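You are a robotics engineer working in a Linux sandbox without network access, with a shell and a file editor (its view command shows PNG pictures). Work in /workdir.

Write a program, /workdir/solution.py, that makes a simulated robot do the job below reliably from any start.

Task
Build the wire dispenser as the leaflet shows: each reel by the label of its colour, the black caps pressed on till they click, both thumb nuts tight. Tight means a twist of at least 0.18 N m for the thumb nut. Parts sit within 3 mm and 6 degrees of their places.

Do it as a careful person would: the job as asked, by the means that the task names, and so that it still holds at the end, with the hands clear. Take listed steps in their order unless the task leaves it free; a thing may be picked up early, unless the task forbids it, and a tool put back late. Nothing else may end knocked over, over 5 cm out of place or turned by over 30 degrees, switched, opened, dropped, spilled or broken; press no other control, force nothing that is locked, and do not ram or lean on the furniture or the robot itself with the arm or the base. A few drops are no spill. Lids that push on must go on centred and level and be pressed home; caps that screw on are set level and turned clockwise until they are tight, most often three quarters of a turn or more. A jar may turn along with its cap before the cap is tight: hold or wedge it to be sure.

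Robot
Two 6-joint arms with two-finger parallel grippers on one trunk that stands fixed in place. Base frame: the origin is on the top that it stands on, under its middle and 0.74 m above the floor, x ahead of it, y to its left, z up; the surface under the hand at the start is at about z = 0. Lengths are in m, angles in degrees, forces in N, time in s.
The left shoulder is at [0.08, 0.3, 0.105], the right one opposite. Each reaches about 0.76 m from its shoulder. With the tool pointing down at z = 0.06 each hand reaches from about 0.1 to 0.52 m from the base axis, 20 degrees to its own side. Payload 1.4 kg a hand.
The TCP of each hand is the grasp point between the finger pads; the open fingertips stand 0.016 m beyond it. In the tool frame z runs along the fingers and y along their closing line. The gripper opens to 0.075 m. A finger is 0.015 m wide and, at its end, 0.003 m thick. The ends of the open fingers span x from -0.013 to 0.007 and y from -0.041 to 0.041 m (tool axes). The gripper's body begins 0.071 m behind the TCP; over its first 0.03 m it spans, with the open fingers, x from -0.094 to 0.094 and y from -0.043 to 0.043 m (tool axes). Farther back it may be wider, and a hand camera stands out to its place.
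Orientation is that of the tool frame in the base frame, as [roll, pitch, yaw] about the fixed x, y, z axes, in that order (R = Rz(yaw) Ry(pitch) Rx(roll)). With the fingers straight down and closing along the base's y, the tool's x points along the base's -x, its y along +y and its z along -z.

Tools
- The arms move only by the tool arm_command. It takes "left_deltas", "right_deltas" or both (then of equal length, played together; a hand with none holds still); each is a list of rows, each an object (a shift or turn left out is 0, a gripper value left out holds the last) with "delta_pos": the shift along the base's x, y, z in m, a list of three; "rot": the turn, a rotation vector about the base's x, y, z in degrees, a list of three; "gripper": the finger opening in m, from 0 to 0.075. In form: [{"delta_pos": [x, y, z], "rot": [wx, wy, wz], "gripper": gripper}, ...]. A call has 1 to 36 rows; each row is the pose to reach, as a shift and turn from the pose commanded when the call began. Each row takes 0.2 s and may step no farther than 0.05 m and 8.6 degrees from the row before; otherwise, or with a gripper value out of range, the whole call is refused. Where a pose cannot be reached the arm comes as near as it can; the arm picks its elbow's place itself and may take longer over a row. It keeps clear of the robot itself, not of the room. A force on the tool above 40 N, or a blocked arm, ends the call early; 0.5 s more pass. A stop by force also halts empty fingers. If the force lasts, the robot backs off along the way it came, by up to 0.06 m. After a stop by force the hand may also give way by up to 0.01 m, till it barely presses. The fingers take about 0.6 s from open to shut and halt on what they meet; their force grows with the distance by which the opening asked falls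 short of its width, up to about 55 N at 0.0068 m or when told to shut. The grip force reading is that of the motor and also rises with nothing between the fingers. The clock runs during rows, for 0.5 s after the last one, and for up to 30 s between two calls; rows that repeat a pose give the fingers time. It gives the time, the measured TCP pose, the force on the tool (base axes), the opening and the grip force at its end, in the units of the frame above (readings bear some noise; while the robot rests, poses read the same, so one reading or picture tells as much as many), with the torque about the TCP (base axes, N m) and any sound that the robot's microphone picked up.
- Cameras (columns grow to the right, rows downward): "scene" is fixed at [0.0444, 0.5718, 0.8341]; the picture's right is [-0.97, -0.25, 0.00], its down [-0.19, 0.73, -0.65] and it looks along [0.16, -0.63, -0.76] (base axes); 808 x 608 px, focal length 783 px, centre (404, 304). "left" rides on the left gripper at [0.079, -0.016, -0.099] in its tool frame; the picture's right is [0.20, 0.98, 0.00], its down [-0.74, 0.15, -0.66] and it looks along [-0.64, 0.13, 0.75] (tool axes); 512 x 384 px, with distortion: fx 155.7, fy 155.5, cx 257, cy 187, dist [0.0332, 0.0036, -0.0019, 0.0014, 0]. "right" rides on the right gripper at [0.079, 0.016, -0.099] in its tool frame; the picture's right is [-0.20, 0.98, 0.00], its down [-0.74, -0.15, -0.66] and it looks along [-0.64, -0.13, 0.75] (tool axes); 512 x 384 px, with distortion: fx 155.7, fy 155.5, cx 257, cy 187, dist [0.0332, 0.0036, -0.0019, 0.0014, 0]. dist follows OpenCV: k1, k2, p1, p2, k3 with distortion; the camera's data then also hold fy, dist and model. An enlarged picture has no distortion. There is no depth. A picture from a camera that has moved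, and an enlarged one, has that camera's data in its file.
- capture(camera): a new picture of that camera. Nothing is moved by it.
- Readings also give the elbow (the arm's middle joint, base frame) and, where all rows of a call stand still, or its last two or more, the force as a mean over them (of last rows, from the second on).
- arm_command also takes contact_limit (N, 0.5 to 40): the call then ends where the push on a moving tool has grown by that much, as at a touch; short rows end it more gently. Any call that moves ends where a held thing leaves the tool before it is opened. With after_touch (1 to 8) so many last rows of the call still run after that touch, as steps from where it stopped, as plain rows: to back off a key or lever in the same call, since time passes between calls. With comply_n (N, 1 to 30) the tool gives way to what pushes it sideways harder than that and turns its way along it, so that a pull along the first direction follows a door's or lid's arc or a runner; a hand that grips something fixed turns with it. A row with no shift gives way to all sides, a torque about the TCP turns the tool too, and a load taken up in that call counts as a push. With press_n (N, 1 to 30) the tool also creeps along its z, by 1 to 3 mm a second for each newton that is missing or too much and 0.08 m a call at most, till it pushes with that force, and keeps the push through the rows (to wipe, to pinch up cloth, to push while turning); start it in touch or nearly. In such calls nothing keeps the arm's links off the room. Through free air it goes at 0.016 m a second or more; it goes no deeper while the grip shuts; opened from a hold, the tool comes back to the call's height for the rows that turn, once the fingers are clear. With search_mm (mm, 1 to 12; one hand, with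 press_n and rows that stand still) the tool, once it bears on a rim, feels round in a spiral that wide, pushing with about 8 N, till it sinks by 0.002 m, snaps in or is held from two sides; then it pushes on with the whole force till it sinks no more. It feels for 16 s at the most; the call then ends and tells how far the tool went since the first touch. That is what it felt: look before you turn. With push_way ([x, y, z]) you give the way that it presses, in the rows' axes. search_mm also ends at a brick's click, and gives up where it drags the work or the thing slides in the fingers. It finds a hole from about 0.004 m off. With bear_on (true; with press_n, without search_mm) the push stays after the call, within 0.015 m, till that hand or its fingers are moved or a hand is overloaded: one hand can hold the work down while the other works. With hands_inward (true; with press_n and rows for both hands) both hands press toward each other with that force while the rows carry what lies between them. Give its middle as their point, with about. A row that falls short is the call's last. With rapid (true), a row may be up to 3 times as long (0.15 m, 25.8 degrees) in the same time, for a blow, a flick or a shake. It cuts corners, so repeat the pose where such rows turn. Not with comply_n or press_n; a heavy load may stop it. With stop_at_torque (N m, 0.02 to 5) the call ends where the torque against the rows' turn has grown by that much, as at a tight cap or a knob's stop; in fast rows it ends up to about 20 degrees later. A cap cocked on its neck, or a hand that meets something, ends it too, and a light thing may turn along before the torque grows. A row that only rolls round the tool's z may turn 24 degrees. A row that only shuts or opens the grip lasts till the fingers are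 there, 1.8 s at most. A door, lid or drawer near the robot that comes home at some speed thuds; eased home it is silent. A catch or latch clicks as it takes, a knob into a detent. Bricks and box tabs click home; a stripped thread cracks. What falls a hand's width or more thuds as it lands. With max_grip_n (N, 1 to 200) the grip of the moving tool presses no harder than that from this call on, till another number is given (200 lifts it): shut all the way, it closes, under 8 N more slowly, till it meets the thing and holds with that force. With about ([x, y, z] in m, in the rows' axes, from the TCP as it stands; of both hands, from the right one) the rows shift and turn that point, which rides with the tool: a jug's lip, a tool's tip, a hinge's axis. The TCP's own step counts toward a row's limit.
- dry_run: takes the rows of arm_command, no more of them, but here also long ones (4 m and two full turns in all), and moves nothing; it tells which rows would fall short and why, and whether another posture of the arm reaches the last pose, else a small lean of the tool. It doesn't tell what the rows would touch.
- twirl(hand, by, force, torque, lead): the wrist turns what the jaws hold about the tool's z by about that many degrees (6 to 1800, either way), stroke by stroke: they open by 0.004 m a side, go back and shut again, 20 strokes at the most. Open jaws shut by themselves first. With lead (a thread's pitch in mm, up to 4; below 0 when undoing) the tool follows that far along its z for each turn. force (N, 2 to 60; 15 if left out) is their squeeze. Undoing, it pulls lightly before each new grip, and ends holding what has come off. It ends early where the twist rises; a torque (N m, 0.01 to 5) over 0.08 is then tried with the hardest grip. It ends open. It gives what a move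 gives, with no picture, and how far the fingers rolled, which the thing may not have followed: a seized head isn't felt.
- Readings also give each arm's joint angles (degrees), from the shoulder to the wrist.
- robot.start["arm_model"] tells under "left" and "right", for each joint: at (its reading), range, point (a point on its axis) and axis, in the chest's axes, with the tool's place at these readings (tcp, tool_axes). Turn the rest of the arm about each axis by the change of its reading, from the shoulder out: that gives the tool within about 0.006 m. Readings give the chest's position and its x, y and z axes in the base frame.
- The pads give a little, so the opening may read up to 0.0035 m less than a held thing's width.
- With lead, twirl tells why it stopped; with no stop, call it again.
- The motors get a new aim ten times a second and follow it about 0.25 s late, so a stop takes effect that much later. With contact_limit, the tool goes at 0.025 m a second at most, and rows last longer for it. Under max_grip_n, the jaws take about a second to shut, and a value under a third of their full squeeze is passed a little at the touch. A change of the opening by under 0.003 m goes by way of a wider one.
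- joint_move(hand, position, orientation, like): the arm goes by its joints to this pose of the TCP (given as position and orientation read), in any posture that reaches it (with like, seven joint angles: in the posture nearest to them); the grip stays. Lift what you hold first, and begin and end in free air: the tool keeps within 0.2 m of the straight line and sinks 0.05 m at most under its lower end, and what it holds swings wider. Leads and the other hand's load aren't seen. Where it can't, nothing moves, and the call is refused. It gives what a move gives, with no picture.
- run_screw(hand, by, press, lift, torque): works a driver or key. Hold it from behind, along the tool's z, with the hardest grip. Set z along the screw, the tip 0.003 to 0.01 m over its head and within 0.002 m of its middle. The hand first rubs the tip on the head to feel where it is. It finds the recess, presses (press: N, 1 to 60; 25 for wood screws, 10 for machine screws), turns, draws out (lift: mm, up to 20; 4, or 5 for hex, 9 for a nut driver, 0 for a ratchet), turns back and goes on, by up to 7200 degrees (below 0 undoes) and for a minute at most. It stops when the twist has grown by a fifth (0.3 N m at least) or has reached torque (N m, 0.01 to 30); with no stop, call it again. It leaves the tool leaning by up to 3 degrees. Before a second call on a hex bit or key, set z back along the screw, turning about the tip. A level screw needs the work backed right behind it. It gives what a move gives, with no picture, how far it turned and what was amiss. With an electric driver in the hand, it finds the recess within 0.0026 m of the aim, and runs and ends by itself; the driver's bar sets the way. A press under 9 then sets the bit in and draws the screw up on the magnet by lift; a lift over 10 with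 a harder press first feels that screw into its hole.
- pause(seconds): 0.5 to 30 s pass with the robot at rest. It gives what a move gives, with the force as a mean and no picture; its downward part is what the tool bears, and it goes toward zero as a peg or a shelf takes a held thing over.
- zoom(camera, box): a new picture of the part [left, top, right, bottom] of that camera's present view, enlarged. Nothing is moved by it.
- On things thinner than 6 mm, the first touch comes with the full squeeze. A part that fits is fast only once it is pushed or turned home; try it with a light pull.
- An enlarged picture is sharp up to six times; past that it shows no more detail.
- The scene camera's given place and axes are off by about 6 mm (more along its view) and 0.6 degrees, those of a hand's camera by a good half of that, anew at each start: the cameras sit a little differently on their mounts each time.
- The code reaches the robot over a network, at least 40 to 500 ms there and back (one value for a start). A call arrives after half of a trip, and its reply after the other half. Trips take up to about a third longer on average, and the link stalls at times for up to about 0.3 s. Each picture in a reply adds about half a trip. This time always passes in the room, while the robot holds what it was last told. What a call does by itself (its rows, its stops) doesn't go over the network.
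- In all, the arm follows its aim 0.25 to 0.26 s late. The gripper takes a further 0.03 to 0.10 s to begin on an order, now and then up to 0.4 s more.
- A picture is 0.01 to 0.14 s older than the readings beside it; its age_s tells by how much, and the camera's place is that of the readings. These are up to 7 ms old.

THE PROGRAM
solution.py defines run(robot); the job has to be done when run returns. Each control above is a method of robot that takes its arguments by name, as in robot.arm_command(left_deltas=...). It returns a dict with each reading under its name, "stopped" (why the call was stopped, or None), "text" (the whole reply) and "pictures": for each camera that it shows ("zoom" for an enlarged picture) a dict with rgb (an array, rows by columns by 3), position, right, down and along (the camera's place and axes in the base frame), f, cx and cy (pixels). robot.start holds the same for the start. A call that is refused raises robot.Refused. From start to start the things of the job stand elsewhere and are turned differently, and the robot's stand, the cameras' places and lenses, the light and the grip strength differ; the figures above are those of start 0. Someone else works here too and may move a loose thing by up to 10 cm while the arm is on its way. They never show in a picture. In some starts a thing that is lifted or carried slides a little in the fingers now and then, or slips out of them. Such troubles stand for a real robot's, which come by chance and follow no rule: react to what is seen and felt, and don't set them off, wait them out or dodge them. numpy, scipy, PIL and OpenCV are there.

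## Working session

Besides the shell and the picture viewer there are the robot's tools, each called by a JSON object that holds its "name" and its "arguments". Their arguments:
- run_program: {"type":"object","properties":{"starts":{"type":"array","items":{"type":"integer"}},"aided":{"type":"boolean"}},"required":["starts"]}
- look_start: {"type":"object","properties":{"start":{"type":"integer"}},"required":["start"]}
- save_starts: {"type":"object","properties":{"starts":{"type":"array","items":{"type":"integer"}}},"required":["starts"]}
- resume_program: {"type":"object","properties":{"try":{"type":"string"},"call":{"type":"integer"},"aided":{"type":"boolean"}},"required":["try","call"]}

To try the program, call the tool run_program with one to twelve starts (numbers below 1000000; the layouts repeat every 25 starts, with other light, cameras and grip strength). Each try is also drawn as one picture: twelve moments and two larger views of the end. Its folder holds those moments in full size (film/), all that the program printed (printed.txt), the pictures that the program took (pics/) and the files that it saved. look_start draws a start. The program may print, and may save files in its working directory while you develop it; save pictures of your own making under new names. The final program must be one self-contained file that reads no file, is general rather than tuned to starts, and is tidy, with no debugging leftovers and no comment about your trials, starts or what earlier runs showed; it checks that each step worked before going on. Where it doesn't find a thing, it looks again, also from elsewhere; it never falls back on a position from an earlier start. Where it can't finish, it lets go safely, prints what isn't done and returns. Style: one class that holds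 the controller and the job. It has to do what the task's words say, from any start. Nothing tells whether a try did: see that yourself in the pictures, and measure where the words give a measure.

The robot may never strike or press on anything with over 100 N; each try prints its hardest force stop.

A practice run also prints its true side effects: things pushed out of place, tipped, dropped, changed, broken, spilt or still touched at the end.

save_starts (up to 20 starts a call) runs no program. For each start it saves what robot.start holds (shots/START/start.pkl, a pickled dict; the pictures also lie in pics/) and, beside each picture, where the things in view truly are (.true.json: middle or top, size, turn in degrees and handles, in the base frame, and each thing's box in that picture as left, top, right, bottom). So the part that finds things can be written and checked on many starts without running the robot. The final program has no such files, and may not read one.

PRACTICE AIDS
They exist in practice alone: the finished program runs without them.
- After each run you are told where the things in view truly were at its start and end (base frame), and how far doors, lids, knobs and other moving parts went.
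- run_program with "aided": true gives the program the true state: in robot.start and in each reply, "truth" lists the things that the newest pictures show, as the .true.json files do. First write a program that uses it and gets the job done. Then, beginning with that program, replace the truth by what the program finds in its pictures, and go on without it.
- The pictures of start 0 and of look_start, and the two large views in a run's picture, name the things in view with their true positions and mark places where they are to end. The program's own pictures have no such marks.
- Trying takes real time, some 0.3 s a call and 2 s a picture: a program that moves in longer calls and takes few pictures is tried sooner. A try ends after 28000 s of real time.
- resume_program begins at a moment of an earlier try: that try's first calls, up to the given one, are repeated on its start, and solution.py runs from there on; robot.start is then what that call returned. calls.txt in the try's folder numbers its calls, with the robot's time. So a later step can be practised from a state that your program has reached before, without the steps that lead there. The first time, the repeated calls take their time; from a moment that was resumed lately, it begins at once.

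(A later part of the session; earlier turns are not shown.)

```bash
cd /workdir && cat src/a_geometry.py src/b_vision.py
```

```text
"""Builds the wire dispenser shown on the leaflet.

The scene camera gives a map of the table.  Each arm is calibrated against the dispenser's
base, then fetches parts under its hand camera and lines them up with their pins by sight.
Lengths are in metres, poses are 4 x 4 matrices in the base frame.
"""
import itertools
from types import SimpleNamespace

import cv2
import numpy as np
from scipy.spatial.transform import Rotation

UP = np.array([0.0, 0.0, 1.0])
HANDS = ("right", "left")
JOINTS = [0, 1, 3, 4, 5, 6]                 # the entries of a joint reading that are real joints

# The hand, in tool axes.
FULL_OPENING = 0.075
FINGERTIP = np.array([0.002, 0.0, 0.0155])  # midway between the tip corners that the camera sees
FINGER = [(0.016, -0.0084, 0.0022, 0.003), (0.0, -0.022, 0.004, 0.006),         # z, least x, most x, thickness
          (-0.014, -0.03, 0.006, 0.0115), (-0.028, -0.035, 0.008, 0.018), (-0.052, -0.094, 0.01, 0.025)]
WIND_UP = np.radians([0.3, -1.0, -0.9, 1.6, 1.2, 1.6])      # more than each joint's play; it lifts the tool
JOINT_MARGIN = np.radians([5, 5, 16, 2.5, 8, 6])
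STRETCHED_WRIST = np.radians(59)            # the straighter the elbow, the less the wrist may bend
LEANS = (-30, -20, -10, 0, 6, 12, 18, 24, 30, 36, 41)
ROLL = (-35, 49)                            # the hand rolls a part over by going from one lean to the other
GRIP_FORCE = 30
NUT_GRIP, NUT_TORQUE = 45, 0.35
STROKE = 90                                 # the hand turns a nut from this far left to this far right

# The dispenser's base.  Its frame lies in the middle of its top face, x towards the spindles.
BASE_TOP = 0.018
BASE_HALF = (0.095, 0.130)
SPINDLES = [(0.048, y) for y in (0.085, 0.0, -0.085)]
PINS = [(-0.041, 0.0), (-0.064, 0.029), (-0.064, -0.029)]
STUDS = [(-0.052, 0.062), (-0.052, -0.062)]
SCREWS = [(x, y) for x in (-0.083, 0.083) for y in (-0.118, 0.118)]
LABEL_X, LABEL_HALF = 0.003, (0.0086, 0.031)
COLLAR_RADIUS, COLLAR_TOP = 0.008, 0.015
SPINDLE_SHOULDER, SPINDLE_TOP, PIN_TOP, STUD_TOP = 0.039, 0.048, 0.015, 0.031


# ---------------------------------------------------------------- geometry and kinematics

def turn(vector):
    return cv2.Rodrigues(np.asarray(vector, float))[0]


def turn_vector(rotation):
    return Rotation.from_matrix(rotation).as_rotvec()


def frame(position=(0, 0, 0), rotation=np.eye(3)):
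    pose = np.eye(4)
    pose[:3, :3], pose[:3, 3] = rotation, position
    return pose


def level_frame(position, yaw=0.0):
    return frame(position, turn(UP * np.radians(yaw)))


def yaw_of(pose):
    return np.degrees(np.arctan2(pose[1, 0], pose[0, 0]))


def tilt_of(pose):
    return np.degrees(np.arccos(np.clip(pose[2, 2], -1, 1)))


def angle_between(pose, other):
    return np.degrees(np.arccos(np.clip((np.sum(pose[:3, :3] * other[:3, :3]) - 1) / 2, -1, 1)))


def place(pose, points):
    return np.asarray(points) @ pose[:3, :3].T + pose[:3, 3]


def nudged(pose, step, pivot):
    """The pose shifted by step[:3] and turned by step[3:] about the pivot."""
    rotation = turn(step[3:])
    return frame(pivot + step[:3] - rotation @ pivot, rotation) @ pose


def raised(pose, height):
    return frame(UP * height) @ pose


def swept(pose, pivot, degrees, count):
    """The poses that lead round the upright through the pivot."""
    return [nudged(pose, np.r_[0, 0, 0, UP * np.radians(degrees * k / count)], pivot) for k in range(1, count + 1)]


def tool_rotation(heading, lean):
    """Fingers down, leaning towards the heading, with the hand camera on the other side."""
    return turn(UP * np.radians(heading)) @ turn([0, -np.radians(lean), 0]) @ np.diag([-1.0, 1, -1])


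def forward(arm, angles):
    """The tool pose and each joint's axis and point at these joint angles."""
    motion, axes, points = np.eye(4), [], []
    for axis, point, change in zip(arm.axes, arm.points, angles - arm.home_angles):
        axes.append(motion[:3, :3] @ axis)
        points.append(motion[:3, :3] @ point + motion[:3, 3])
        rotation = turn(axis * change)
        motion = motion @ frame(point - rotation @ point, rotation)
    return motion @ arm.home_pose, np.array(axes), np.array(points)


def joint_twists(axes, points, pivot):
    return np.vstack([np.cross(axes, pivot - points).T, axes.T])


def inverse(arm, pose, angles=None):
    """Joint angles for a tool pose, whatever the joint limits; None beyond the arm's length."""
    if angles is None:
        angles = arm.home_angles.copy()
        out = pose[:2, 3] - arm.points[0, :2]
        azimuth = np.arctan2(out[1], out[0])
        roll = (np.arctan2(-pose[0, 1], pose[1, 1]) - azimuth + np.pi) % (2 * np.pi) - np.pi
        angles[:] = azimuth * arm.axes[0, 2], 0.4, 1.3, 1.3, np.pi / 2, roll * arm.axes[5, 2]
    weight = np.array([1, 1, 1, 0.2, 0.2, 0.2])
    for _ in range(14):
        now, axes, points = forward(arm, angles)
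        spin = cv2.Rodrigues(pose[:3, :3] @ now[:3, :3].T)[0].ravel()
        error = np.r_[pose[:3, 3] - now[:3, 3], spin] * weight
        if np.abs(error).max() < 1e-5:
            return angles
        jacobian = joint_twists(axes, points, now[:3, 3]) * weight[:, None]
        step = np.linalg.solve(jacobian.T @ jacobian + 1e-6 * np.eye(6), jacobian.T @ error)
        angles = angles + step * min(1.0, 0.5 / np.abs(step).max())
    return None


def within_limits(arm, angles):
    return np.clip(angles, arm.limits[:, 0] + JOINT_MARGIN + arm.offsets, arm.limits[:, 1] - JOINT_MARGIN + arm.offsets)


def reaches(arm, pose):
    """Whether the arm can truly take this pose, with some room left in every joint."""
    angles = inverse(arm, pose)
    if angles is None:
        return False
    elbow, wrist = (angles - arm.offsets)[2:4]
    return wrist - elbow / 2 < STRETCHED_WRIST and np.allclose(angles, within_limits(arm, angles))


def clearance(arm, pose, opening):
    """How far the hand keeps from the robot's own body at this pose; -inf if it is out of reach."""
    if not reaches(arm, pose):
        return -np.inf
    read, _, joints = forward(arm, inverse(arm, pose) - arm.offsets)
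    balls = np.array([(0.08, -0.019 * np.sign(joints[0, 1]), -0.119, 0.022)] + [      # x, y, z and radius
        (x, side * y, z, radius) for side in (-1, 1) for x, y, z, radius in
        ((-0.004, opening / 2 - 0.003, 0.001, 0.018), (0, opening / 2 + 0.017, -0.06, 0.017), (-0.05, 0.033, -0.068, 0.038))])
    balls, radii = place(read, balls[:, :3]), balls[:, 3]
    rods = [(joints[1], joints[2], 0.041), (0 * UP, 0.3 * UP, 0.033)]           # the upper arm and the trunk
    for foot in joints[0] * np.array([[1, 1, 0], [1, -1, 0]]):
        rods += [(foot, foot + 0.122 * UP, 0.047), (foot + [0, -0.07, 0.045], foot + [0, 0.07, 0.045], 0.039)]
    gaps = []
    for start, end, radius in rods:
        share = np.clip((balls - start) @ (end - start) / np.sum((end - start) ** 2), 0, 1)
        gaps.append(np.linalg.norm(balls - start - np.outer(share, end - start), axis=1) - radius - radii)
    return np.min(gaps)


def azimuth_of(arm, point):
    out = point[:2] - arm.points[0, :2]
    return np.degrees(np.arctan2(out[1], out[0]))


def distance_of(arm, point):
    return np.linalg.norm(point[..., :2] - arm.points[0, :2], axis=-1)


def outwards(arm, pose, length):
    """The pose moved away from the arm's foot."""
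    out = np.r_[pose[:2, 3] - arm.points[0, :2], 0]
    return frame(length * out / np.linalg.norm(out)) @ pose


def wrapped(degrees, period=360):
    return (degrees + period / 2) % period - period / 2


def box_corners(pose, half, height):
    return place(pose, [(a * half[0], b * half[1], z) for a in (-1, 1) for b in (-1, 1) for z in (0, height)])


def rows_along(path):
    """The rows of an arm command that lead from the path's first pose through the others."""
    return [{"delta_pos": (pose[:3, 3] - path[0][:3, 3]).tolist(),
             "rot": np.degrees(turn_vector(pose[:3, :3] @ path[0][:3, :3].T)).tolist()} for pose in path[1:]]


def hand_points(opening):
    """Points on the fingers, the gripper's body, its camera and the wrist, in tool axes."""
    points = [(x, side * (opening / 2 + y), z) for z, least, most, thickness in FINGER
              for x in np.linspace(least, most, 3) for y in (0, thickness) for side in (-1, 1)]
    points += [(x, y, -0.062) for x in (-0.1, -0.07, -0.03, 0.02) for y in (-0.05, 0, 0.05)]
    points += [(x, y, z) for x, z in ((0.06, -0.078), (0.095, -0.098), (0.11, -0.125)) for y in (-0.035, -0.012, 0.012, 0.035)]
    points += [(x, y, -0.13) for x in (-0.1, -0.044) for y in (-0.04, 0.04)]
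    return np.array(points)


def grasp_pose(kind, position, heading, lean):
    """The tool pose that has the part's axis on the finger pads and the tips just above its underside."""
    rotation, (end, least, most, _) = tool_rotation(heading, lean), FINGER[0]
    contact = np.clip(kind.pad_x + 0.0001 * lean, -0.006, -0.0005)
    droop = min(rotation[2, 0] * (x - contact) for x in (least, most))
    return frame(position + UP * (kind.tip_height - droop) - rotation @ [contact, 0, end], rotation)


# ---------------------------------------------------------------- pictures

def picture_pose(picture):
    axes = np.array([picture["right"], picture["down"], picture["along"]]).T
    return frame(picture["position"], Rotation.from_matrix(axes).as_matrix())


def make_view(picture, pose):
    return SimpleNamespace(rgb=picture["rgb"].astype(np.float32), pose=pose, lens=picture.get("dist"),
                           focal=np.array([picture["f"], picture.get("fy", picture["f"])]),
                           centre=np.array([picture["cx"], picture["cy"]]) - 0.5)


def project(view, points):
    local = (points - view.pose[:3, 3]) @ view.pose[:3, :3]
    flat = np.clip(local[..., :2] / np.maximum(local[..., 2:], 1e-4), -9, 9)
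    if view.lens is not None:
        k1, k2, p1, p2 = view.lens[:4]
        x, y = flat[..., 0], flat[..., 1]
        r2 = x * x + y * y
        gain = 1 + k1 * r2 + k2 * r2 * r2
        flat = np.stack([x * gain + 2 * p1 * x * y + p2 * (r2 + 2 * x * x),
                         y * gain + 2 * p2 * x * y + p1 * (r2 + 2 * y * y)], -1)
    return np.clip(flat * view.focal + view.centre, -9999, 9999)


def sample(view, pixels):
    """Colours at a two-dimensional array of pixels; NaN outside the picture."""
    pixels = pixels.astype(np.float32)
    return cv2.remap(view.rgb, pixels[..., 0], pixels[..., 1], cv2.INTER_LINEAR, borderValue=(np.nan,) * 3)


def ground_grid(centre, half, height, step):
    xs, ys = (centre[k] + np.arange(-half[k], half[k] + step / 2, step) for k in (0, 1))
    return np.stack([*np.meshgrid(xs, ys, indexing="ij"), np.full((len(xs), len(ys)), height)], -1)


def top_view(view, grid):
    return sample(view, project(view, grid))


def table_colour(colours):
    """The commonest colour among those that could be the table's pale wood."""
    colours = colours.reshape(-1, 3)
    red, green, blue = colours.T
    pale = (red > 1.25 * blue) & (green > 0.72 * red) & (green < 1.08 * red) & (red > 60)
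    return np.median(colours[pale], 0) if pale.sum() > 200 else None


def shades(colours, table):
    """Logarithms of brightness, redness and blueness, each relative to the table."""
    logs = np.log((np.nan_to_num(colours, nan=0.0) + 4) / (table + 4))
    return np.stack([logs[..., 1], logs[..., 0] - logs[..., 1], logs[..., 2] - logs[..., 1]], -1)


# ---------------------------------------------------------------- fitting outlines to edges

CONTRAST = {"blue": (-1, 0, 1), "green": (-1, 1, 0), "red": (1, -1, 0), "metal": (-0.3, 0, 1)}
EITHER_WAY = (0, 0, 0)


def circle(centre, radius, count):
    angles = np.arange(count) * 2 * np.pi / count
    outward = np.c_[np.cos(angles), np.sin(angles), np.zeros(count)]
    return np.asarray(centre) + radius * outward, outward


def rectangle(centre, half, step):
    points, outward = [], []
    for axis, side in itertools.product((0, 1), (-1, 1)):
        normal, along = np.eye(3)[axis] * side, np.eye(3)[1 - axis]
        reach = half[1 - axis] - 0.002
        for shift in np.linspace(-reach, reach, int(2 * reach / step) + 2):
            points.append(np.asarray(centre) + normal * half[axis] + along * shift)
            outward.append(normal)
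    return np.array(points), np.array(outward)


def outline(*curves):
    """Joins curves (points, outward directions, colour weights that fall outwards)."""
    return SimpleNamespace(points=np.vstack([c[0] for c in curves]), outward=np.vstack([c[1] for c in curves]),
                           contrast=np.vstack([np.tile(c[2], (len(c[0]), 1)) for c in curves]).astype(float),
                           curve=np.repeat(np.arange(len(curves)), [len(c[0]) for c in curves]))


def base_outline(labels):
    curves = [(*rectangle((LABEL_X, y, 0.0003), LABEL_HALF, 0.003), CONTRAST[colour])
              for colour, (_, y) in zip(labels, SPINDLES)]
    curves += [(*circle((x, y, 0.0005), 0.004, 16), CONTRAST["metal"]) for x, y in SCREWS]
    curves += [(*circle((x, y, COLLAR_TOP), COLLAR_RADIUS, 24), CONTRAST["metal"]) for x, y in STUDS]
    return outline(*curves)


def find_edges(view, shape, pose, reach):
    """For each outline point, the strongest edge within reach along its normal in the picture.

    Returns edge pixels, normals, pixels per metre and which points have an edge at all.
    """
    pixels = project(view, place(pose, shape.points))
    along = project(view, place(pose, shape.points + 1e-4 * np.cross(shape.outward, UP))) - pixels
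    normals = along[:, ::-1] * [-1, 1] / (np.linalg.norm(along, axis=1, keepdims=True) + 1e-12)
    outward = project(view, place(pose, shape.points + 1e-4 * shape.outward)) - pixels
    normals *= np.sign((outward * normals).sum(1, keepdims=True))
    scale = view.focal[0] / np.maximum((place(pose, shape.points) - view.pose[:3, 3]) @ view.pose[:3, 2], 0.02)
    span = np.clip(reach * scale, 2, 30)
    count = int(2 * span.max()) + 4
    steps = np.arange(-count, count + 1) * 0.5
    colours = sample(view, pixels[:, None] + steps[None, :, None] * normals[:, None])
    drop = np.nan_to_num(colours[:, :-4] + colours[:, 1:-3] - colours[:, 3:-1] - colours[:, 4:]) / 2
    drop /= np.nan_to_num(colours[:, 2:-2]).mean((1, 2), keepdims=True) + 10
    either_way = ~shape.contrast.any(1, keepdims=True)
    strength = np.where(either_way, np.linalg.norm(drop, axis=2), (drop * shape.contrast[:, None]).sum(2))
    steps, rows = steps[2:-2], np.arange(len(pixels))
    best = np.where(np.abs(steps) <= span[:, None], strength, -9).argmax(1)
    before, peak, after = (strength[rows, best + k] for k in (-1, 0, 1))
    shift = steps[best] + 0.5 * np.clip(0.5 * (before - after) / np.minimum(before - 2 * peak + after, -1e-6), -0.5, 0.5)
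    found = (peak > 0.06) & (peak >= before) & (peak >= after) & np.isfinite(colours[:, count, 0])
    return pixels + shift[:, None] * normals, normals, scale, found


def fit_outline(views, shape, guess, pivot, doubt, reaches_out, start=None, rough=0.0):
    """Fits an outline's pose to the views.

    doubt holds the guess's standard deviations (shifts of the pivot, then turns).  The result
    has the pose, its covariance and which outline points lie on an edge.
    """
    prior, step = np.diag(np.asarray(doubt, float) ** -2), np.zeros(6) if start is None else start.copy()
    for reach in reaches_out:
        edges = [find_edges(view, shape, nudged(guess, step, pivot), reach) for view in views]
        pixel = np.concatenate([1 / edge[2] for edge in edges])
        found = np.concatenate([edge[3] for edge in edges])
        noise = 0.5 * pixel + 0.00005 + rough

        def misses(at):
            points = place(nudged(guess, at, pivot), shape.points)
            return pixel * np.concatenate([((project(view, points) - edge[0]) * edge[1]).sum(1)
                                           for view, edge in zip(views, edges)])

        miss = misses(step)
        jacobian = np.array([(misses(step + 1e-6 * axis) - miss) / 1e-6 for axis in np.eye(6)]).T
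        for _ in range(4):
            weight = found / (1 + (miss / np.maximum(noise, reach / 4)) ** 2) ** 2 / (2 * noise + reach / 4) ** 2
            information = jacobian.T @ (jacobian * weight[:, None]) + prior
            change = -np.linalg.solve(information, jacobian.T @ (weight * miss) + prior @ step)
            step, miss = step + change, miss + jacobian @ change
    on_edge = (found & (np.abs(miss) < 2 * noise)).reshape(len(views), -1).any(0)
    return SimpleNamespace(pose=nudged(guess, step, pivot), on_edge=on_edge, step=step,
                           covariance=np.linalg.inv(information - prior + 1e-3 * prior))


# ---------------------------------------------------------------- finding the dispenser's base

def label_maps(colours, table):
    _, redness, blueness = np.moveaxis(shades(colours, table), -1, 0)
    return {"blue": np.clip((blueness - 0.6) * 4, 0, 1) * (redness < -0.3),
            "green": np.clip((-redness - 0.4) * 4, 0, 1) * (blueness < 0.45),
            "red": np.clip((redness - 0.5) * 4, 0, 1) * (blueness > 0.1)}


def match_labels(view, table, centre, half, yaws, orders):
    """The best match of the row of three labels: its score, level pose and order of colours."""
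    step = 0.002
    grid = ground_grid(centre, np.add(half, 0.13), BASE_TOP, step)
    maps = {name: cv2.dilate(m.astype(np.float32), np.ones((2, 2))) for name, m in label_maps(top_view(view, grid), table).items()}
    best = (-np.inf, None, None)
    for yaw in yaws:
        scores = {}
        for slot, (_, y) in enumerate(SPINDLES):
            corners = [(LABEL_X + a * LABEL_HALF[0], y + b * LABEL_HALF[1], 0) for a, b in ((1, 1), (1, -1), (-1, -1), (-1, 1))]
            mask = np.zeros((131, 131), np.float32)
            cv2.fillPoly(mask, [np.round(place(level_frame((0, 0, 0), yaw), corners)[:, 1::-1] / step + 65).astype(np.int32)], 1)
            mask = (1.7 * mask - 0.7 * cv2.dilate(mask, np.ones((9, 9)))) / mask.sum()
            for colour in {order[slot] for order in orders}:
                scores[slot, colour] = cv2.matchTemplate(maps[colour], mask, cv2.TM_CCORR)
        for order in orders:
            _, score, _, (column, row) = cv2.minMaxLoc(sum(scores[key] for key in enumerate(order)) / 3)
            if score > best[0]:
                best = (score, level_frame(grid[row + 65, column + 65], yaw), order)
    return best


def find_fingertips(view, opening):
    """The point FINGERTIP in camera axes, from a view in tool axes; None if the tips are unclear."""
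    brightness = cv2.GaussianBlur(view.rgb[..., 0], (0, 0), 1.0)
    across = np.array([0, opening / 2 + 0.0022, 0])
    rays = []
    for side in (1, -1):
        marks = np.array([[0, 0, 0], [-0.003, side * 0.006, -0.03], [-0.008, 0, -0.045]])
        tip, shaft, inside = project(view, FINGERTIP + side * across + marks)
        column, row = np.clip(np.round(inside).astype(int), 4, np.subtract(brightness.shape[::-1], 5))
        dark = np.median(brightness[row - 4:row + 5, column - 4:column + 5])
        light = np.percentile(brightness[:max(int(tip[1]), 20)], 30)
        mask = cv2.morphologyEx((brightness < (dark + light) / 2).astype(np.uint8), cv2.MORPH_OPEN, np.ones((3, 3)))
        parts = cv2.connectedComponents(mask)[1]
        pixels = np.argwhere(parts == parts[row, column])[:, ::-1]
        pixels = pixels[np.linalg.norm(pixels - tip, axis=1) < 0.016 * view.focal[0] / 0.14]
        if not mask[row, column] or light < 1.5 * dark or len(pixels) < 50:
            return None
        extent = pixels @ ((tip - shaft) / np.linalg.norm(tip - shaft))
        end = pixels[extent > extent.max() - 3]
        if len(end) > 45:
            return None
        rays.append(np.r_[(end.mean(0) - view.centre) / view.focal, 1])
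    depths = np.linalg.lstsq(np.c_[rays[0], -rays[1]], 2 * across @ view.pose[:3, :3], rcond=None)[0]
    middle = (depths[0] * rays[0] + depths[1] * rays[1]) / 2
    return middle if np.linalg.norm(place(view.pose, middle) - FINGERTIP) < 0.02 else None
```

```bash
cd /workdir && cat src/c_parts.py
```

```text
# ---------------------------------------------------------------- finding the loose parts

def part_kind(name, profile, rings, shades, contrast, **more):
    """A part's frame lies in the middle of its underside.

    profile holds its corners (radius, height) and rings the circles (x, radius) that show on its
    top, all in millimetres; shades holds the limits of its colour in plain light and under glare.
    """
    profile = np.array(profile) / 1000
    radius, height = profile.max(0)
    fields = dict(name=name, profile=profile, rings=np.array(rings) / 1000, shades=shades, contrast=contrast,
                  radius=radius, height=height, middle=profile[profile[:, 0] > 0.8 * radius, 1][[0, -1]].mean(),
                  opening=2 * radius + 0.011, length=0.0, rest=0.0, rough=0.0, tip_height=0.002, pad_x=-0.003,
                  bright_bevel=False, lying=False)
    return SimpleNamespace(**{**fields, **more})


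def upside_down(kind, profile, rings):
    return part_kind(kind.name, profile, rings, kind.shades, kind.contrast, rough=kind.rough, tip_height=0.0015, handicap=-0.2)


def on_its_side(kind):
    """The part as a plain wheel whose axle runs along x.  It is believed if it fits better by its handicap."""
    return SimpleNamespace(**{**vars(kind), "lying": True, "length": np.ptp(kind.profile[:, 1]), "height": 2 * kind.radius,
                              "middle": kind.radius, "tip_height": kind.radius - 0.0065, "pad_x": -0.003, "rough": 0.0004,
                              "handicap": 0.02 if kind.rough else 0.3})


BARE_TABLE = [[(-1.3, 0.6), (-0.11, 0.14), (-0.22, 0.2)]]
ANY_WOOD = [[(-2.2, 0.6), (-0.11, 0.55), (-0.25, 0.28)]]
ANYTHING = [[(-9, 9)] * 3]
WASHER = part_kind("felt washer", [(20, 0.5), (20, 7.5), (19.4, 8)], [(0, 5.75)],
                   [[(-1.4, 0.25), (-0.42, -0.04), (0.24, 0.8)]], (-1, 0, 1), tip_height=0.0015)
CAP = part_kind("black cap", [(11, 0.1), (11, 12), (9, 16)], [(0, 9)],
                [[(-4, -0.2), (-0.45, 0.05), (0.12, 0.9)]], EITHER_WAY, tip_height=0.0035)
ROLLER = part_kind("nylon roller", [(12, 0.4), (12, 13.4), (11.4, 14)], [(0, 3.3)],
                   [[(-0.35, 1.2), (-0.34, -0.02), (0.2, 0.7)]], EITHER_WAY)
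NUT = part_kind("thumb nut", [(12.9, 5.1), (12.9, 12.9), (11.9, 14)], [(0, 3.3)],
                [[(-1.2, 2), (-0.25, 0.3), (-3, -0.22)], [(0.1, 2), (-0.4, 0.1), (-3, -0.08)], [(0.25, 2), (-0.4, -0.05), (-3, 0.2)]],
                EITHER_WAY, rough=0.0003, tip_height=0.003, pad_x=-0.001, bright_bevel=True)
GUARD = part_kind("guard", [(17, 0.3), (17, 5.7), (16.7, 6)], [(62, 3.5), (-62, 3.5)],
                  [[(-1.5, 0.2), (0.26, 0.9), (-3, -0.16)], [(-0.6, 0.8), (0.25, 0.9), (-3, 0.15)], [(-0.2, 0.8), (0.14, 0.9), (-3, 0.2)]],
                  (1, -0.5, -1), length=0.156, rest=0.012, tip_height=0.0003)
REELS = {colour: part_kind(colour + " reel", [(28, 0.4), (28, 29.4), (27.4, 30)], [(0, 6)], shades, CONTRAST[colour]) for colour, shades in (
    ("blue", [[(-2.5, 0.6), (-2, -0.33), (0.75, 3)], [(-0.5, 0.8), (-2, -0.2), (0.62, 3)]]),
    ("green", [[(-2.5, 0.6), (-2, -0.48), (-1, 0.45)], [(-0.3, 0.8), (-2, -0.32), (-1, 0.3)]]),
    ("red", [[(-2.5, 0.6), (0.52, 3), (0.05, 1)], [(-0.75, 0.8), (0.32, 3), (0.2, 1)]]))}
KINDS = [WASHER, *REELS.values(), CAP, ROLLER, GUARD, NUT]
UPRIGHT = {kind.name: kind for kind in KINDS}
LYING = {kind.name: on_its_side(kind) for kind in KINDS if kind is not GUARD}
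INVERTED = {CAP.name: upside_down(CAP, [(9, 0), (11, 4), (11, 16)], [(0, 11), (0, 4.2)]),
            NUT.name: upside_down(NUT, [(12.9, 1.1), (12.9, 7.9), (11.9, 9), (7, 14)], [(0, 7), (0, 3.3)])}


def loose_part(kind, pose, score=1.0):
    return SimpleNamespace(kind=kind, pose=pose, score=score, failures=[])


def top_of(part):
    return part.pose[2, 3] + part.kind.height


def extent(kind):
    """Half the part's length and half its width."""
    return np.array([max(kind.length / 2, kind.radius), kind.radius])


def covers(kind, pose, points, margin):
    """Which points lie over the part, or within the margin of it."""
    local = place(np.linalg.inv(pose), points)[..., :2]
    if kind.length:
        return (np.abs(local) < extent(kind) + margin).all(-1)
    return np.linalg.norm(local, axis=-1) < kind.radius + margin


def rim(kind, step):
    if kind.length:
        return rectangle((0, 0, 0), extent(kind), 2 * step)
    return circle((0, 0, 0), kind.radius, max(int(2 * np.pi * kind.radius / step), 16))


def likeness(ranges, colours, table):
    """How well each colour lies within one of these ranges of shade, from 0 to 1."""
    shade, softness = shades(colours, table), np.array([0.3, 0.1, 0.14])
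    margins = [np.minimum(shade - low, high - shade) / softness for low, high in np.swapaxes(ranges, 1, 2)]
    return (np.clip(0.5 + np.array(margins), 0, 1).prod(-1).max(0) * np.isfinite(colours[..., 0])).astype(np.float32)


def spot_parts(view, table, kind, centre, half, floor, step=0.002):
    """Places where a silhouette of the part's shape and colour stands on the floor, best first."""
    pad = int((extent(kind)[0] + 0.012) / step)
    grids = [ground_grid(centre, np.add(half, pad * step), floor + z, step) for z in (0, kind.profile[1, 1])]
    layers = [top_view(view, grid) for grid in grids]
    alike = [likeness(kind.shades, colours, table) for colours in layers]
    ground = BARE_TABLE if floor < BASE_TOP else ANY_WOOD if floor == BASE_TOP else ANYTHING
    bottom, top = ((1 - like) * (0.5 + 0.5 * likeness(ground, colours, table)) for like, colours in zip(alike, layers))
    spots = grids[0][pad:-pad, pad:-pad]
    away = spots[..., :2] - view.pose[:2, 3]

    def at(image, offset):
        row, column = pad + np.round(offset[:2] / step).astype(int)
        return image[row:row + spots.shape[0], column:column + spots.shape[1]]

    scores = []
    yaws = np.arange(0, 180, 3) if kind.length else [0]
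    for yaw in yaws if alike[1].max() > 0.5 else []:
        points, outward = (v @ turn(UP * np.radians(yaw)).T for v in rim(kind, 0.006))
        total = 0
        for point, normal in zip(points, outward):
            inside = at(alike[1], point - 0.0025 * normal) + at(alike[1], point - 0.33 * kind.radius * normal)
            beyond = point + 0.003 * normal
            total += inside / 2 * np.where(away @ normal[:2] > 0, at(top, beyond), at(bottom, beyond))
        scores.append(total / len(points))
    found, best = [], np.max(scores, 0) if scores else np.zeros((1, 1))
    while best.max() > 0.4 and len(found) < 6:
        cell = np.unravel_index(best.argmax(), best.shape)
        near = np.linalg.norm(spots - spots[cell], axis=-1) < max(1.8 * kind.radius, kind.length / 2)
        middle = spots[near & (best > best[cell] - 0.05)].mean(0)
        yaw = yaws[np.argmax([score[cell] for score in scores])]
        found.append(loose_part(kind, level_frame(middle, yaw), best[cell]))
        best[near] = 0
    return found


def flat_curves(kind, eye):
    """The silhouette and the rings of a part that lies flat, as seen from the eye."""
    points, outward = rim(kind, 0.0015)
    corners = points[:, None] + (kind.profile[:, :1] - kind.radius) * outward[:, None] + kind.profile[:, 1:] * UP
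    spread = ((corners - eye) * outward[:, None]).sum(-1) / (eye[2] - corners[..., 2])
    curves = [(corners[np.arange(len(points)), spread.argmax(1)], outward, kind.contrast)]
    curves += [(*circle((x, 0, kind.height), radius, max(int(radius * 4000), 16)), EITHER_WAY) for x, radius in kind.rings]
    if kind.bright_bevel:
        near = (outward * (eye - points)).sum(1) > 0
        curves += [(corners[near, -2], outward[near], (0.4, 0.4, 0)), (corners[near, -1], outward[near], (-0.4, -0.4, 0))]
    return curves


def wheel_curves(kind, eye):
    """The silhouette and the nearer face of a part that lies on its side, as seen from the eye."""
    faces = [circle((0, 0, side * np.sign(eye[0] or 1) * kind.length / 2), kind.radius, 60)[0][:, ::-1] + UP * kind.radius for side in (1, -1)]
    curves = []
    for corners, contrast in ((np.vstack(faces), kind.contrast), (faces[0], EITHER_WAY)):
        shadow = (corners - eye)[:, :2] / (eye[2] - corners[:, 2:])
        order = cv2.convexHull(shadow.astype(np.float32), returnPoints=False).ravel()
        loop = np.c_[corners, shadow, np.zeros(len(shadow))][np.r_[order, order[0]]]
        way = np.r_[0, np.linalg.norm(np.diff(loop[:, 3:], axis=0), axis=1).cumsum()]
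        loop = np.array([np.interp(np.linspace(0, way[-1], 60, endpoint=False), way, column) for column in loop.T]).T
        outward = np.cross(np.roll(loop[:, 3:], -1, 0) - np.roll(loop[:, 3:], 1, 0), UP)
        curves.append((loop[:, :3], outward / np.linalg.norm(outward, axis=1, keepdims=True), contrast))
    return curves


def part_outline(kind, pose, camera, hidden=None):
    """The part's outline as the camera sees it, less what hidden(points) marks."""
    shape = outline(*(wheel_curves if kind.lying else flat_curves)(kind, place(np.linalg.inv(pose), camera)))
    keep = slice(None) if hidden is None else ~hidden(place(pose, shape.points))
    return SimpleNamespace(**{name: values[keep] for name, values in vars(shape).items()})


def fit_part(views, kind, guess, doubt, hidden=None, reach=0.003):
    """Fits a part's pose.

    The result's share tells how much of the outline is truly there, and weakest how much of its faintest curve.
    """
    pivot, step = place(guess, (0, 0, kind.height / 2)), np.zeros(6)
    for reaches_out in ((reach, reach, 0.6 * reach), (0.0012, 0.0008, 0.0008)):
        shape = part_outline(kind, nudged(guess, step, pivot), views[0].pose[:3, 3], hidden)
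        fit = fit_outline(views, shape, guess, pivot, doubt, reaches_out, step, kind.rough)
        step = fit.step
    fit.kind, fit.share = kind, fit.on_edge.mean()
    fit.weakest = min(fit.on_edge[shape.curve == k].mean() for k in set(shape.curve) if k <= len(kind.rings))
    return fit


def locate_part(view, kind, guess, doubt, hidden=None):
    """The best fit of a part that may be a centimetre from the guess."""
    fits = []
    offsets = np.minimum(2 * np.array(doubt[:3]), 0.006) * np.vstack([np.zeros(3), -np.eye(3)[::-1], np.eye(3)[::-1]])
    for offset, reach in itertools.product(offsets, (0.003, 0.007)):
        fits.append(fit_part([view], kind, guess @ frame(offset), doubt, hidden, reach))
        if fits[-1].share > 0.85:
            break
    best = max(fits, key=lambda fit: fit.share)
    return max(fit_part([view], kind, best.pose, doubt, hidden, 0.0015), best, key=lambda fit: round(fit.share, 1))


def locate_loose(view, kind, guess):
    """The fit of a part that rests near the guess.  A view from straight above leaves its height much as guessed."""
    ray = view.pose[:3, 3] - guess[:3, 3]
    rise = np.interp(np.linalg.norm(ray[:2]) / ray[2], (0.2, 0.45), (0.0004, 0.004))
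    doubt = [0.005, 0.005, rise] + ([0.015, 0.015, 0.05] if kind is GUARD else [1e-4, 1e-4, 0.5 if kind.lying else 1e-4])
    if kind.lying:
        fits = [fit_part([view], kind, level_frame(guess[:3, 3], yaw), doubt, reach=0.007) for yaw in range(0, 180, 15)]
        guess = max(fits, key=lambda fit: fit.share).pose
    return locate_part(view, kind, guess, doubt)


def recognise(view, name, guess):
    """The fit of a loose part near the guess; its kind tells which way up it lies."""
    best = locate_loose(view, UPRIGHT[name], guess)
    for kind in (kinds[name] for kinds in (INVERTED, LYING) if name in kinds):
        needed = max(best.weakest + kind.handicap, 0.7 if kind.lying else 0.4)
        if needed < 1:
            fit = locate_loose(view, kind, guess)
            best = fit if fit.weakest > needed else best
    return best
```

```bash
cd /workdir && cat src/d_robot.py
```

```text
# ---------------------------------------------------------------- the controller and the job

MAP_STEP = 0.003
MAP = ground_grid((0.35, -0.05), (0.45, 0.75), 0, MAP_STEP)
TILES = [(x, y) for x in (0.17, 0.38, 0.59) for y in (-0.57, -0.34, -0.11, 0.12, 0.35)]
TILE_HALF = (0.11, 0.12)


class DispenserBuilder:
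    """Drives the robot through the leaflet's steps.  A step that cannot be done raises RuntimeError."""

    def __init__(self, robot):
        self.robot, self.reading = robot, robot.start
        self.arms = {hand: self.describe_arm(hand) for hand in HANDS}
        self.lenses = {name: make_view(picture, np.eye(4)) for name, picture in robot.start["pictures"].items()}
        self.scene_pose = picture_pose(robot.start["pictures"]["scene"])
        self.tables = {}                    # the table's colour in each camera
        self.base = self.base_guess = self.base_shape = None
        self.labels = tuple(REELS)          # the labels' colours from left to right, once they are read
        self.sightings = []                 # hand camera fits of the base, for calibration
        self.bare = np.zeros(MAP.shape[:2], bool)       # where bare table has been seen
        self.loose = []                     # parts believed to lie about
        self.decoys = []                    # places where a closer look showed no part
        self.fitted = []                    # parts that sit on the base
        self.fallen = set()                 # the names of parts that have slipped from the fingers
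        self.held = None
        self.clicked = False                # whether the present part has been heard to snap on

    # ------------------------------------------------------------ readings and motion

    def describe_arm(self, hand):
        model, chest = self.robot.start["arm_model"][hand], np.array(self.robot.start["chest position"])
        axes = np.array(model["axis"])[JOINTS]
        home = frame(model["tcp"] + chest, Rotation.from_matrix(np.array(model["tool_axes"]).T).as_matrix())
        mount = np.linalg.inv(home) @ picture_pose(self.robot.start["pictures"][hand])
        return SimpleNamespace(
            axes=axes / np.linalg.norm(axes, axis=1, keepdims=True), points=np.array(model["point"])[JOINTS] + chest,
            home_angles=np.radians(model["at"])[JOINTS], home_pose=home, limits=np.radians(model["range"])[JOINTS],
            given_mount=mount, mount=mount, mount_error=np.zeros(6), offsets=np.zeros(6), tips=None, parked=False)

    def call(self, control, **arguments):
        reply = getattr(self.robot, control)(**arguments)
        if "left_position" in reply:
            self.reading = reply
        self.clicked |= "snap" in (reply.get("heard") or "")
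        return reply

    def read_pose(self, hand):
        rotation = Rotation.from_euler("xyz", self.reading[hand + "_orientation"], degrees=True)
        return frame(self.reading[hand + "_position"], rotation.as_matrix())

    def true_angles(self, hand, pose=None):
        """Calibrated joint angles.  They come from the pose, which is read more finely than they are."""
        arm, coarse = self.arms[hand], np.radians(self.reading[hand + "_joint angles"])[JOINTS]
        angles = inverse(arm, self.read_pose(hand) if pose is None else pose, coarse)
        return (coarse if angles is None else angles) + arm.offsets

    def tool(self, hand):
        return forward(self.arms[hand], self.true_angles(hand))[0]

    def opening(self, hand):
        return self.reading[hand + "_width"]

    def path_through(self, hand, poses, stride):
        """Poses, as the arm reads them, that lead through true poses and never dip below a straight line."""
        arm, angles = self.arms[hand], self.true_angles(hand)
        path = [forward(arm, angles - arm.offsets)[0]]
        for pose in poses:
            here, goal = forward(arm, angles)[0], inverse(arm, pose)
            if goal is None:
                raise RuntimeError(f"the {hand} arm cannot reach {pose[:3, 3].round(3)}")
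            straight, count = pose[:3, 3] - here[:3, 3], 1
            while True:
                steps = [path[-1]]
                for share in np.arange(1, count + 1) / count:
                    between = angles + share * (goal - angles)
                    error = here[:3, 3] + share * straight - forward(arm, between)[0][:3, 3]
                    error = error if np.linalg.norm(straight) < 0.13 else UP * max(error[2], 0)
                    steps.append(frame(error) @ forward(arm, between - arm.offsets)[0])
                excess = max(max(np.linalg.norm((b - a)[:3, 3]) / stride, angle_between(a, b) / 8) for a, b in zip(steps, steps[1:]))
                if excess <= 1 and (count > 1 or np.abs(goal - angles).max() < 0.5):
                    break
                count = int(count * max(excess, 1)) + 1
            path, angles = path + steps[1:], goal
        return path

    def move(self, hand, *poses, opening=None, stride=0.04, exact=False, **options):
        """Moves through the poses.

        An exact move ends with every joint turning its usual way, so that friction holds the
        tool back by the same amount each time and drops out of the next move.
        """
        arm = self.arms[hand]
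        arm.parked = False
        goal = inverse(arm, poses[-1])
        if exact and goal is not None:
            poses = (*poses[:-1], *(forward(arm, goal + share * WIND_UP)[0] for share in (1, 1, 0.6, 0.3, 0.1, 0)))
        path = self.path_through(hand, poses, stride)
        path += path[-1:] * 3                   # gives the soft joints time to arrive
        for first in range(0, len(path) - 1, 36):
            rows = rows_along(path[first:first + 37])
            if opening is not None:
                rows[0]["gripper"] = float(opening)
            reply = self.call("arm_command", **{hand + "_deltas": rows}, **options)
            if reply["stopped"] or "out of reach" in reply["text"]:
                break
        return reply

    def miss(self, hand, pose):
        """Where the fingertips are, from where the pose puts them."""
        return place(self.tool(hand), FINGERTIP) - place(pose, FINGERTIP)

    def settle(self, hand, pose, tolerance, tries=3):
        """Comes down on a pose in free air; tells whether the fingertips ended near it."""
        for _ in range(tries):
            self.move(hand, pose, stride=0.02, exact=True)
            trace("    settle", (self.miss(hand, pose) * 1000).round(1))
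            if np.linalg.norm(self.miss(hand, pose) * [1, 1, 0.5]) < tolerance:
                break
        return np.linalg.norm(self.miss(hand, pose)) < 0.004

    def grip(self, hand, opening, force=GRIP_FORCE):
        return self.call("arm_command", **{hand + "_deltas": [{"gripper": float(opening)}]}, max_grip_n=force)

    def overhead(self, hand, pose, height, farthest=1.0):
        """The pose with its fingertips at this height at least, changed so that the arm takes it with ease."""
        arm = self.arms[hand]
        distance = distance_of(arm, pose[:3, 3])
        pose = raised(outwards(arm, pose, np.clip(distance, 0.24, farthest) - distance), max(height - place(pose, FINGERTIP)[2], 0))
        while distance_of(arm, pose[:3, 3]) > 0.3 and not reaches(arm, pose):
            pose = outwards(arm, pose, -0.008)
        return forward(arm, within_limits(arm, inverse(arm, pose)))[0]

    def travel(self, hand, pose, opening=None, height=0.09):
        """Goes up, across and down to the pose, with the other arm out of the way."""
        self.park(HANDS[1 - HANDS.index(hand)])
        self.swing(hand, pose, opening, height)

    def swing(self, hand, pose, opening, height):
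        for _ in range(2):
            here = self.tool(hand)
            way = [self.overhead(hand, end, height) for end in (here, pose)]
            if np.linalg.norm(here[:2, 3] - pose[:2, 3]) > 0.1:
                way[1:1] = [self.overhead(hand, end, height, 0.4) for end in (here, pose)]
            self.move(hand, *way, pose, opening=opening, exact=True)
            if np.linalg.norm(self.miss(hand, pose)) < 0.02 or self.lost_grip():
                break

    def park(self, hand):
        arm = self.arms[hand]
        if not arm.parked:
            heading = 110.0 * np.sign(arm.points[0, 1])
            spot = place(level_frame(arm.points[0] * [1, 1, 0], heading), (0.35, 0, 0.15))
            self.swing(hand, frame(spot, tool_rotation(heading, 10)), None, 0.11)
            arm.parked = True

    # ------------------------------------------------------------ looking

    def look(self, camera, points=None):
        """A view with the camera's true pose; enlarged around the points, if any are given."""
        if points is None:
            picture = self.call("capture", camera=camera)["pictures"][camera]
        else:
            lens = self.lenses[camera]
            lens.pose = self.camera_pose(camera)
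            size, pixels = np.array(lens.rgb.shape[1::-1]), project(lens, np.asarray(points).reshape(-1, 3))
            low, high = np.clip(pixels.min(0), 0, size), np.clip(pixels.max(0), 0, size)
            half = size / 2 * np.clip(((high - low) / size).max(), 1 / 6, 0.95)
            middle = np.clip((low + high) / 2, half, size - half)
            box = np.r_[middle - half, middle + half].round().astype(int).tolist()
            picture = self.call("zoom", camera=camera, box=box)["pictures"]["zoom"]
        view = make_view(picture, self.camera_pose(camera, picture))
        if camera in HANDS:
            view.angles = self.true_angles(camera, self.pictured_pose(camera, picture)) - self.arms[camera].offsets
        if self.tables.get(camera) is None and points is None:
            self.tables[camera] = table_colour(top_view(view, ground_grid((0.3, view.pose[1, 3] * (camera in HANDS)), (0.2, 0.35), 0, 0.005)))
        return view

    def pictured_pose(self, hand, picture):
        return picture_pose(picture) @ np.linalg.inv(self.arms[hand].given_mount)

    def camera_pose(self, camera, picture=None):
        if camera not in HANDS:
            return self.scene_pose
        arm = self.arms[camera]
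        return forward(arm, self.true_angles(camera, picture and self.pictured_pose(camera, picture)))[0] @ arm.mount

    def look_over(self, point):
        """Brings the nearer hand's camera high over a point of the table; returns that hand."""
        hand = min(HANDS, key=lambda name: abs(distance_of(self.arms[name], point) - 0.3))
        arm = self.arms[hand]
        distance, azimuth = distance_of(arm, point), azimuth_of(arm, point)
        pose = frame(np.r_[point[:2], 0.14], tool_rotation(azimuth, np.interp(distance, (0.3, 0.6), (4, 25))))
        self.travel(hand, self.overhead(hand, pose, 0.12, 0.38), FULL_OPENING)
        return hand

    # ------------------------------------------------------------ the base and calibration

    def find_base(self):
        """Finds the base and the order of its labels; returns the scene camera's view of it, if it has one."""
        orders = list(itertools.permutations(REELS))
        for point in (None, (0.3, -0.2), (0.3, 0.1), (0.3, -0.4)):
            camera = "scene" if point is None else self.look_over(np.array(point))
            view = self.look(camera)
            if self.tables[camera] is None:
                continue
            _, pose, self.labels = match_labels(view, self.tables[camera], (0.38, -0.05), (0.15, 0.4), range(-30, 31, 5), orders)
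            self.base_shape = base_outline(self.labels)
            view = self.look(camera, box_corners(pose, np.add(BASE_HALF, 0.02), 0))
            fit = fit_outline([view], self.base_shape, pose, pose[:3, 3], [0.01] * 3 + [0.04, 0.04, 0.1], (0.005, 0.003, 0.002, 0.001, 0.001))
            trace("base", camera, self.labels, fit.on_edge.sum(), fit.pose[:3, 3], yaw_of(fit.pose))
            if fit.on_edge.mean() > 0.45:
                self.base = self.base_guess = level_frame(np.r_[fit.pose[:2, 3], BASE_TOP], yaw_of(fit.pose))
                return np.linalg.inv(fit.pose) @ view.pose if camera == "scene" else None
        raise RuntimeError("the dispenser's base was not found")

    def sight_base(self, hand, views, rough=False):
        """The fit of the base to these views of one moment, or None if they show too little of it."""
        pivot = place(views[0].pose @ np.linalg.inv(self.arms[hand].mount), FINGERTIP)
        if rough:
            yaws = yaw_of(self.base) + np.arange(-8, 9, 2)
            guess = match_labels(views[0], self.tables[hand], self.base[:3, 3], (0.04, 0.04), yaws, [self.labels])[1]
            fit = fit_outline(views, self.base_shape, guess, guess[:3, 3], [0.01] * 3 + [0.06] * 3, (0.008, 0.008, 0.005, 0.003, 0.002, 0.001))
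            fit = fit_outline(views, self.base_shape, fit.pose, pivot, [0.01] * 3 + [0.06] * 3, (0.003, 0.002, 0.001, 0.001))
        else:
            fit = fit_outline(views, self.base_shape, self.base, pivot, [0.002] * 3 + [0.006] * 3, (0.007, 0.005, 0.003, 0.002, 0.001, 0.001))
        spread = np.sqrt(np.diag(fit.covariance))
        trace("sight", hand, fit.on_edge.sum(), fit.on_edge[-112:].sum(), (spread * 1000).round(2), (fit.step[:3] * 1000).round(1), np.degrees(fit.step[3:]).round(2))
        return fit if fit.on_edge.sum() > (130 if rough else 50) and spread[:3].max() < 0.003 else None

    def solve_calibration(self):
        """Fits the base's pose, the joints' offsets and the cameras' mounts to all that was seen."""
        doubt = np.r_[0.015, 0.015, 0.0005, 0.03, np.tile([0.03] * 6 + [0.005] * 6, 2)]
        for _ in range(4):
            origin = self.base[:3, 3]
            state = np.concatenate([origin - self.base_guess[:3, 3], [np.radians(yaw_of(self.base) - yaw_of(self.base_guess))]]
                                   + [np.r_[arm.offsets, arm.mount_error] for arm in self.arms.values()])
            information, pull = np.diag(doubt ** -2), -state / doubt ** 2
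            for first, (hand, arm) in zip((4, 16), self.arms.items()):
                for sighting in (sighting for sighting in self.sightings if sighting.hand == hand):
                    tool, axes, points = forward(arm, sighting.angles + arm.offsets)
                    tip, gap = place(tool, FINGERTIP), self.base @ sighting.camera @ np.linalg.inv(tool @ arm.mount)
                    error = np.r_[place(gap, tip) - tip, turn_vector(gap[:3, :3])]
                    jacobian = np.zeros((6, len(state)))
                    jacobian[:3, :3], jacobian[:, 3] = -np.eye(3), -np.r_[np.cross(UP, tip - origin), UP]
                    jacobian[:, first:first + 12] = np.c_[joint_twists(axes, points, tip), np.kron(np.eye(2), tool[:3, :3])]
                    weight = sighting.weight / (1 + error @ sighting.weight @ error / 20)
                    information += jacobian.T @ weight @ jacobian
                    pull += jacobian.T @ weight @ error
                if arm.tips is not None:
                    shift = np.arange(first + 6, first + 9)
                    information[shift, shift] += 0.0003 ** -2
                    pull[shift] += (FINGERTIP - place(arm.mount, arm.tips)) / 0.0003 ** 2
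            step = np.linalg.solve(information, pull)
            self.base = nudged(self.base, np.r_[step[:3], UP * step[3]], origin)
            for arm, change in zip(self.arms.values(), step[4:].reshape(2, 12)):
                arm.offsets, arm.mount_error = arm.offsets + change[:6], arm.mount_error + change[6:]
                arm.mount = nudged(arm.mount, change[6:], FINGERTIP)

    def calibration_poses(self, hand):
        """Varied poses from which the hand camera sees the whole base."""
        arm, middle, poses = self.arms[hand], self.base[:3, 3], []
        for back, side, swing, lean in ((0.06, 0, 0, 5), (0.02, 0.06, -50, 10), (0.02, -0.06, 50, 10), (0.04, 0, 0, 24),
                                        (0.14, 0, 0, -3), (0.07, -0.09, 65, 0), (0.07, 0.09, -65, 0)):
            heading = azimuth_of(arm, middle)
            spot = place(level_frame(middle * [1, 1, 0], heading), (-back, side, 0.12))
            poses.append(self.overhead(hand, frame(spot, tool_rotation(heading + swing, lean)), 0.1))
        return [pose for pose in poses if reaches(arm, pose)]

    def calibrate(self, hand):
        """Learns where the arm and its fingers truly are by looking at the base from several sides."""
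        arm, fingers, seen = self.arms[hand], [], 0
        self.park(HANDS[1 - HANDS.index(hand)])
        for number, pose in enumerate(self.calibration_poses(hand)):
            if number:
                self.move(hand, pose)
            else:
                self.travel(hand, pose, FULL_OPENING)
            wide = self.look(hand)
            views = [self.look(hand, box_corners(self.base, np.add(BASE_HALF, 0.01), 0)), wide]
            fit = self.sight_base(hand, views, rough=True) if self.tables[hand] is not None else None
            if fit is not None:
                seen += 1
                self.sightings.append(SimpleNamespace(
                    hand=hand, angles=wide.angles, camera=np.linalg.inv(fit.pose) @ views[0].pose, wide=wide,
                    weight=np.linalg.inv(fit.covariance + np.diag([0.0005] * 3 + [0.002] * 3) ** 2)))
            if arm.tips is None:
                view = make_view(self.call("zoom", camera=hand, box=[176, 130, 336, 250])["pictures"]["zoom"], arm.given_mount)
                fingers.append(view.rgb)
                view.rgb = np.max(fingers, 0)       # the fingers stay dark while the background changes
                arm.tips = find_fingertips(view, self.opening(hand)) if len(fingers) > 2 else None
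            self.solve_calibration()
        trace("calibrated", hand, np.degrees(arm.offsets).round(2), (arm.mount_error * 1000).round(1), arm.tips is not None and ((place(arm.mount, arm.tips) - FINGERTIP) * 1000).round(1), self.base[:3, 3].round(4), yaw_of(self.base))
        if seen < 3:
            raise RuntimeError(f"the {hand} arm could not be calibrated")

    def get_bearings(self):
        """Ties both arms and all cameras to the dispenser's base, and maps the table."""
        for hand in HANDS:
            self.park(hand)
        scene_from_base = self.find_base()
        for hand in HANDS:
            self.calibrate(hand)
        if scene_from_base is not None:
            self.scene_pose = self.base @ scene_from_base
        for sighting in self.sightings:
            sighting.wide.pose = self.base @ sighting.camera
            self.note_bare_table(sighting.hand, sighting.wide)
        self.survey()
```

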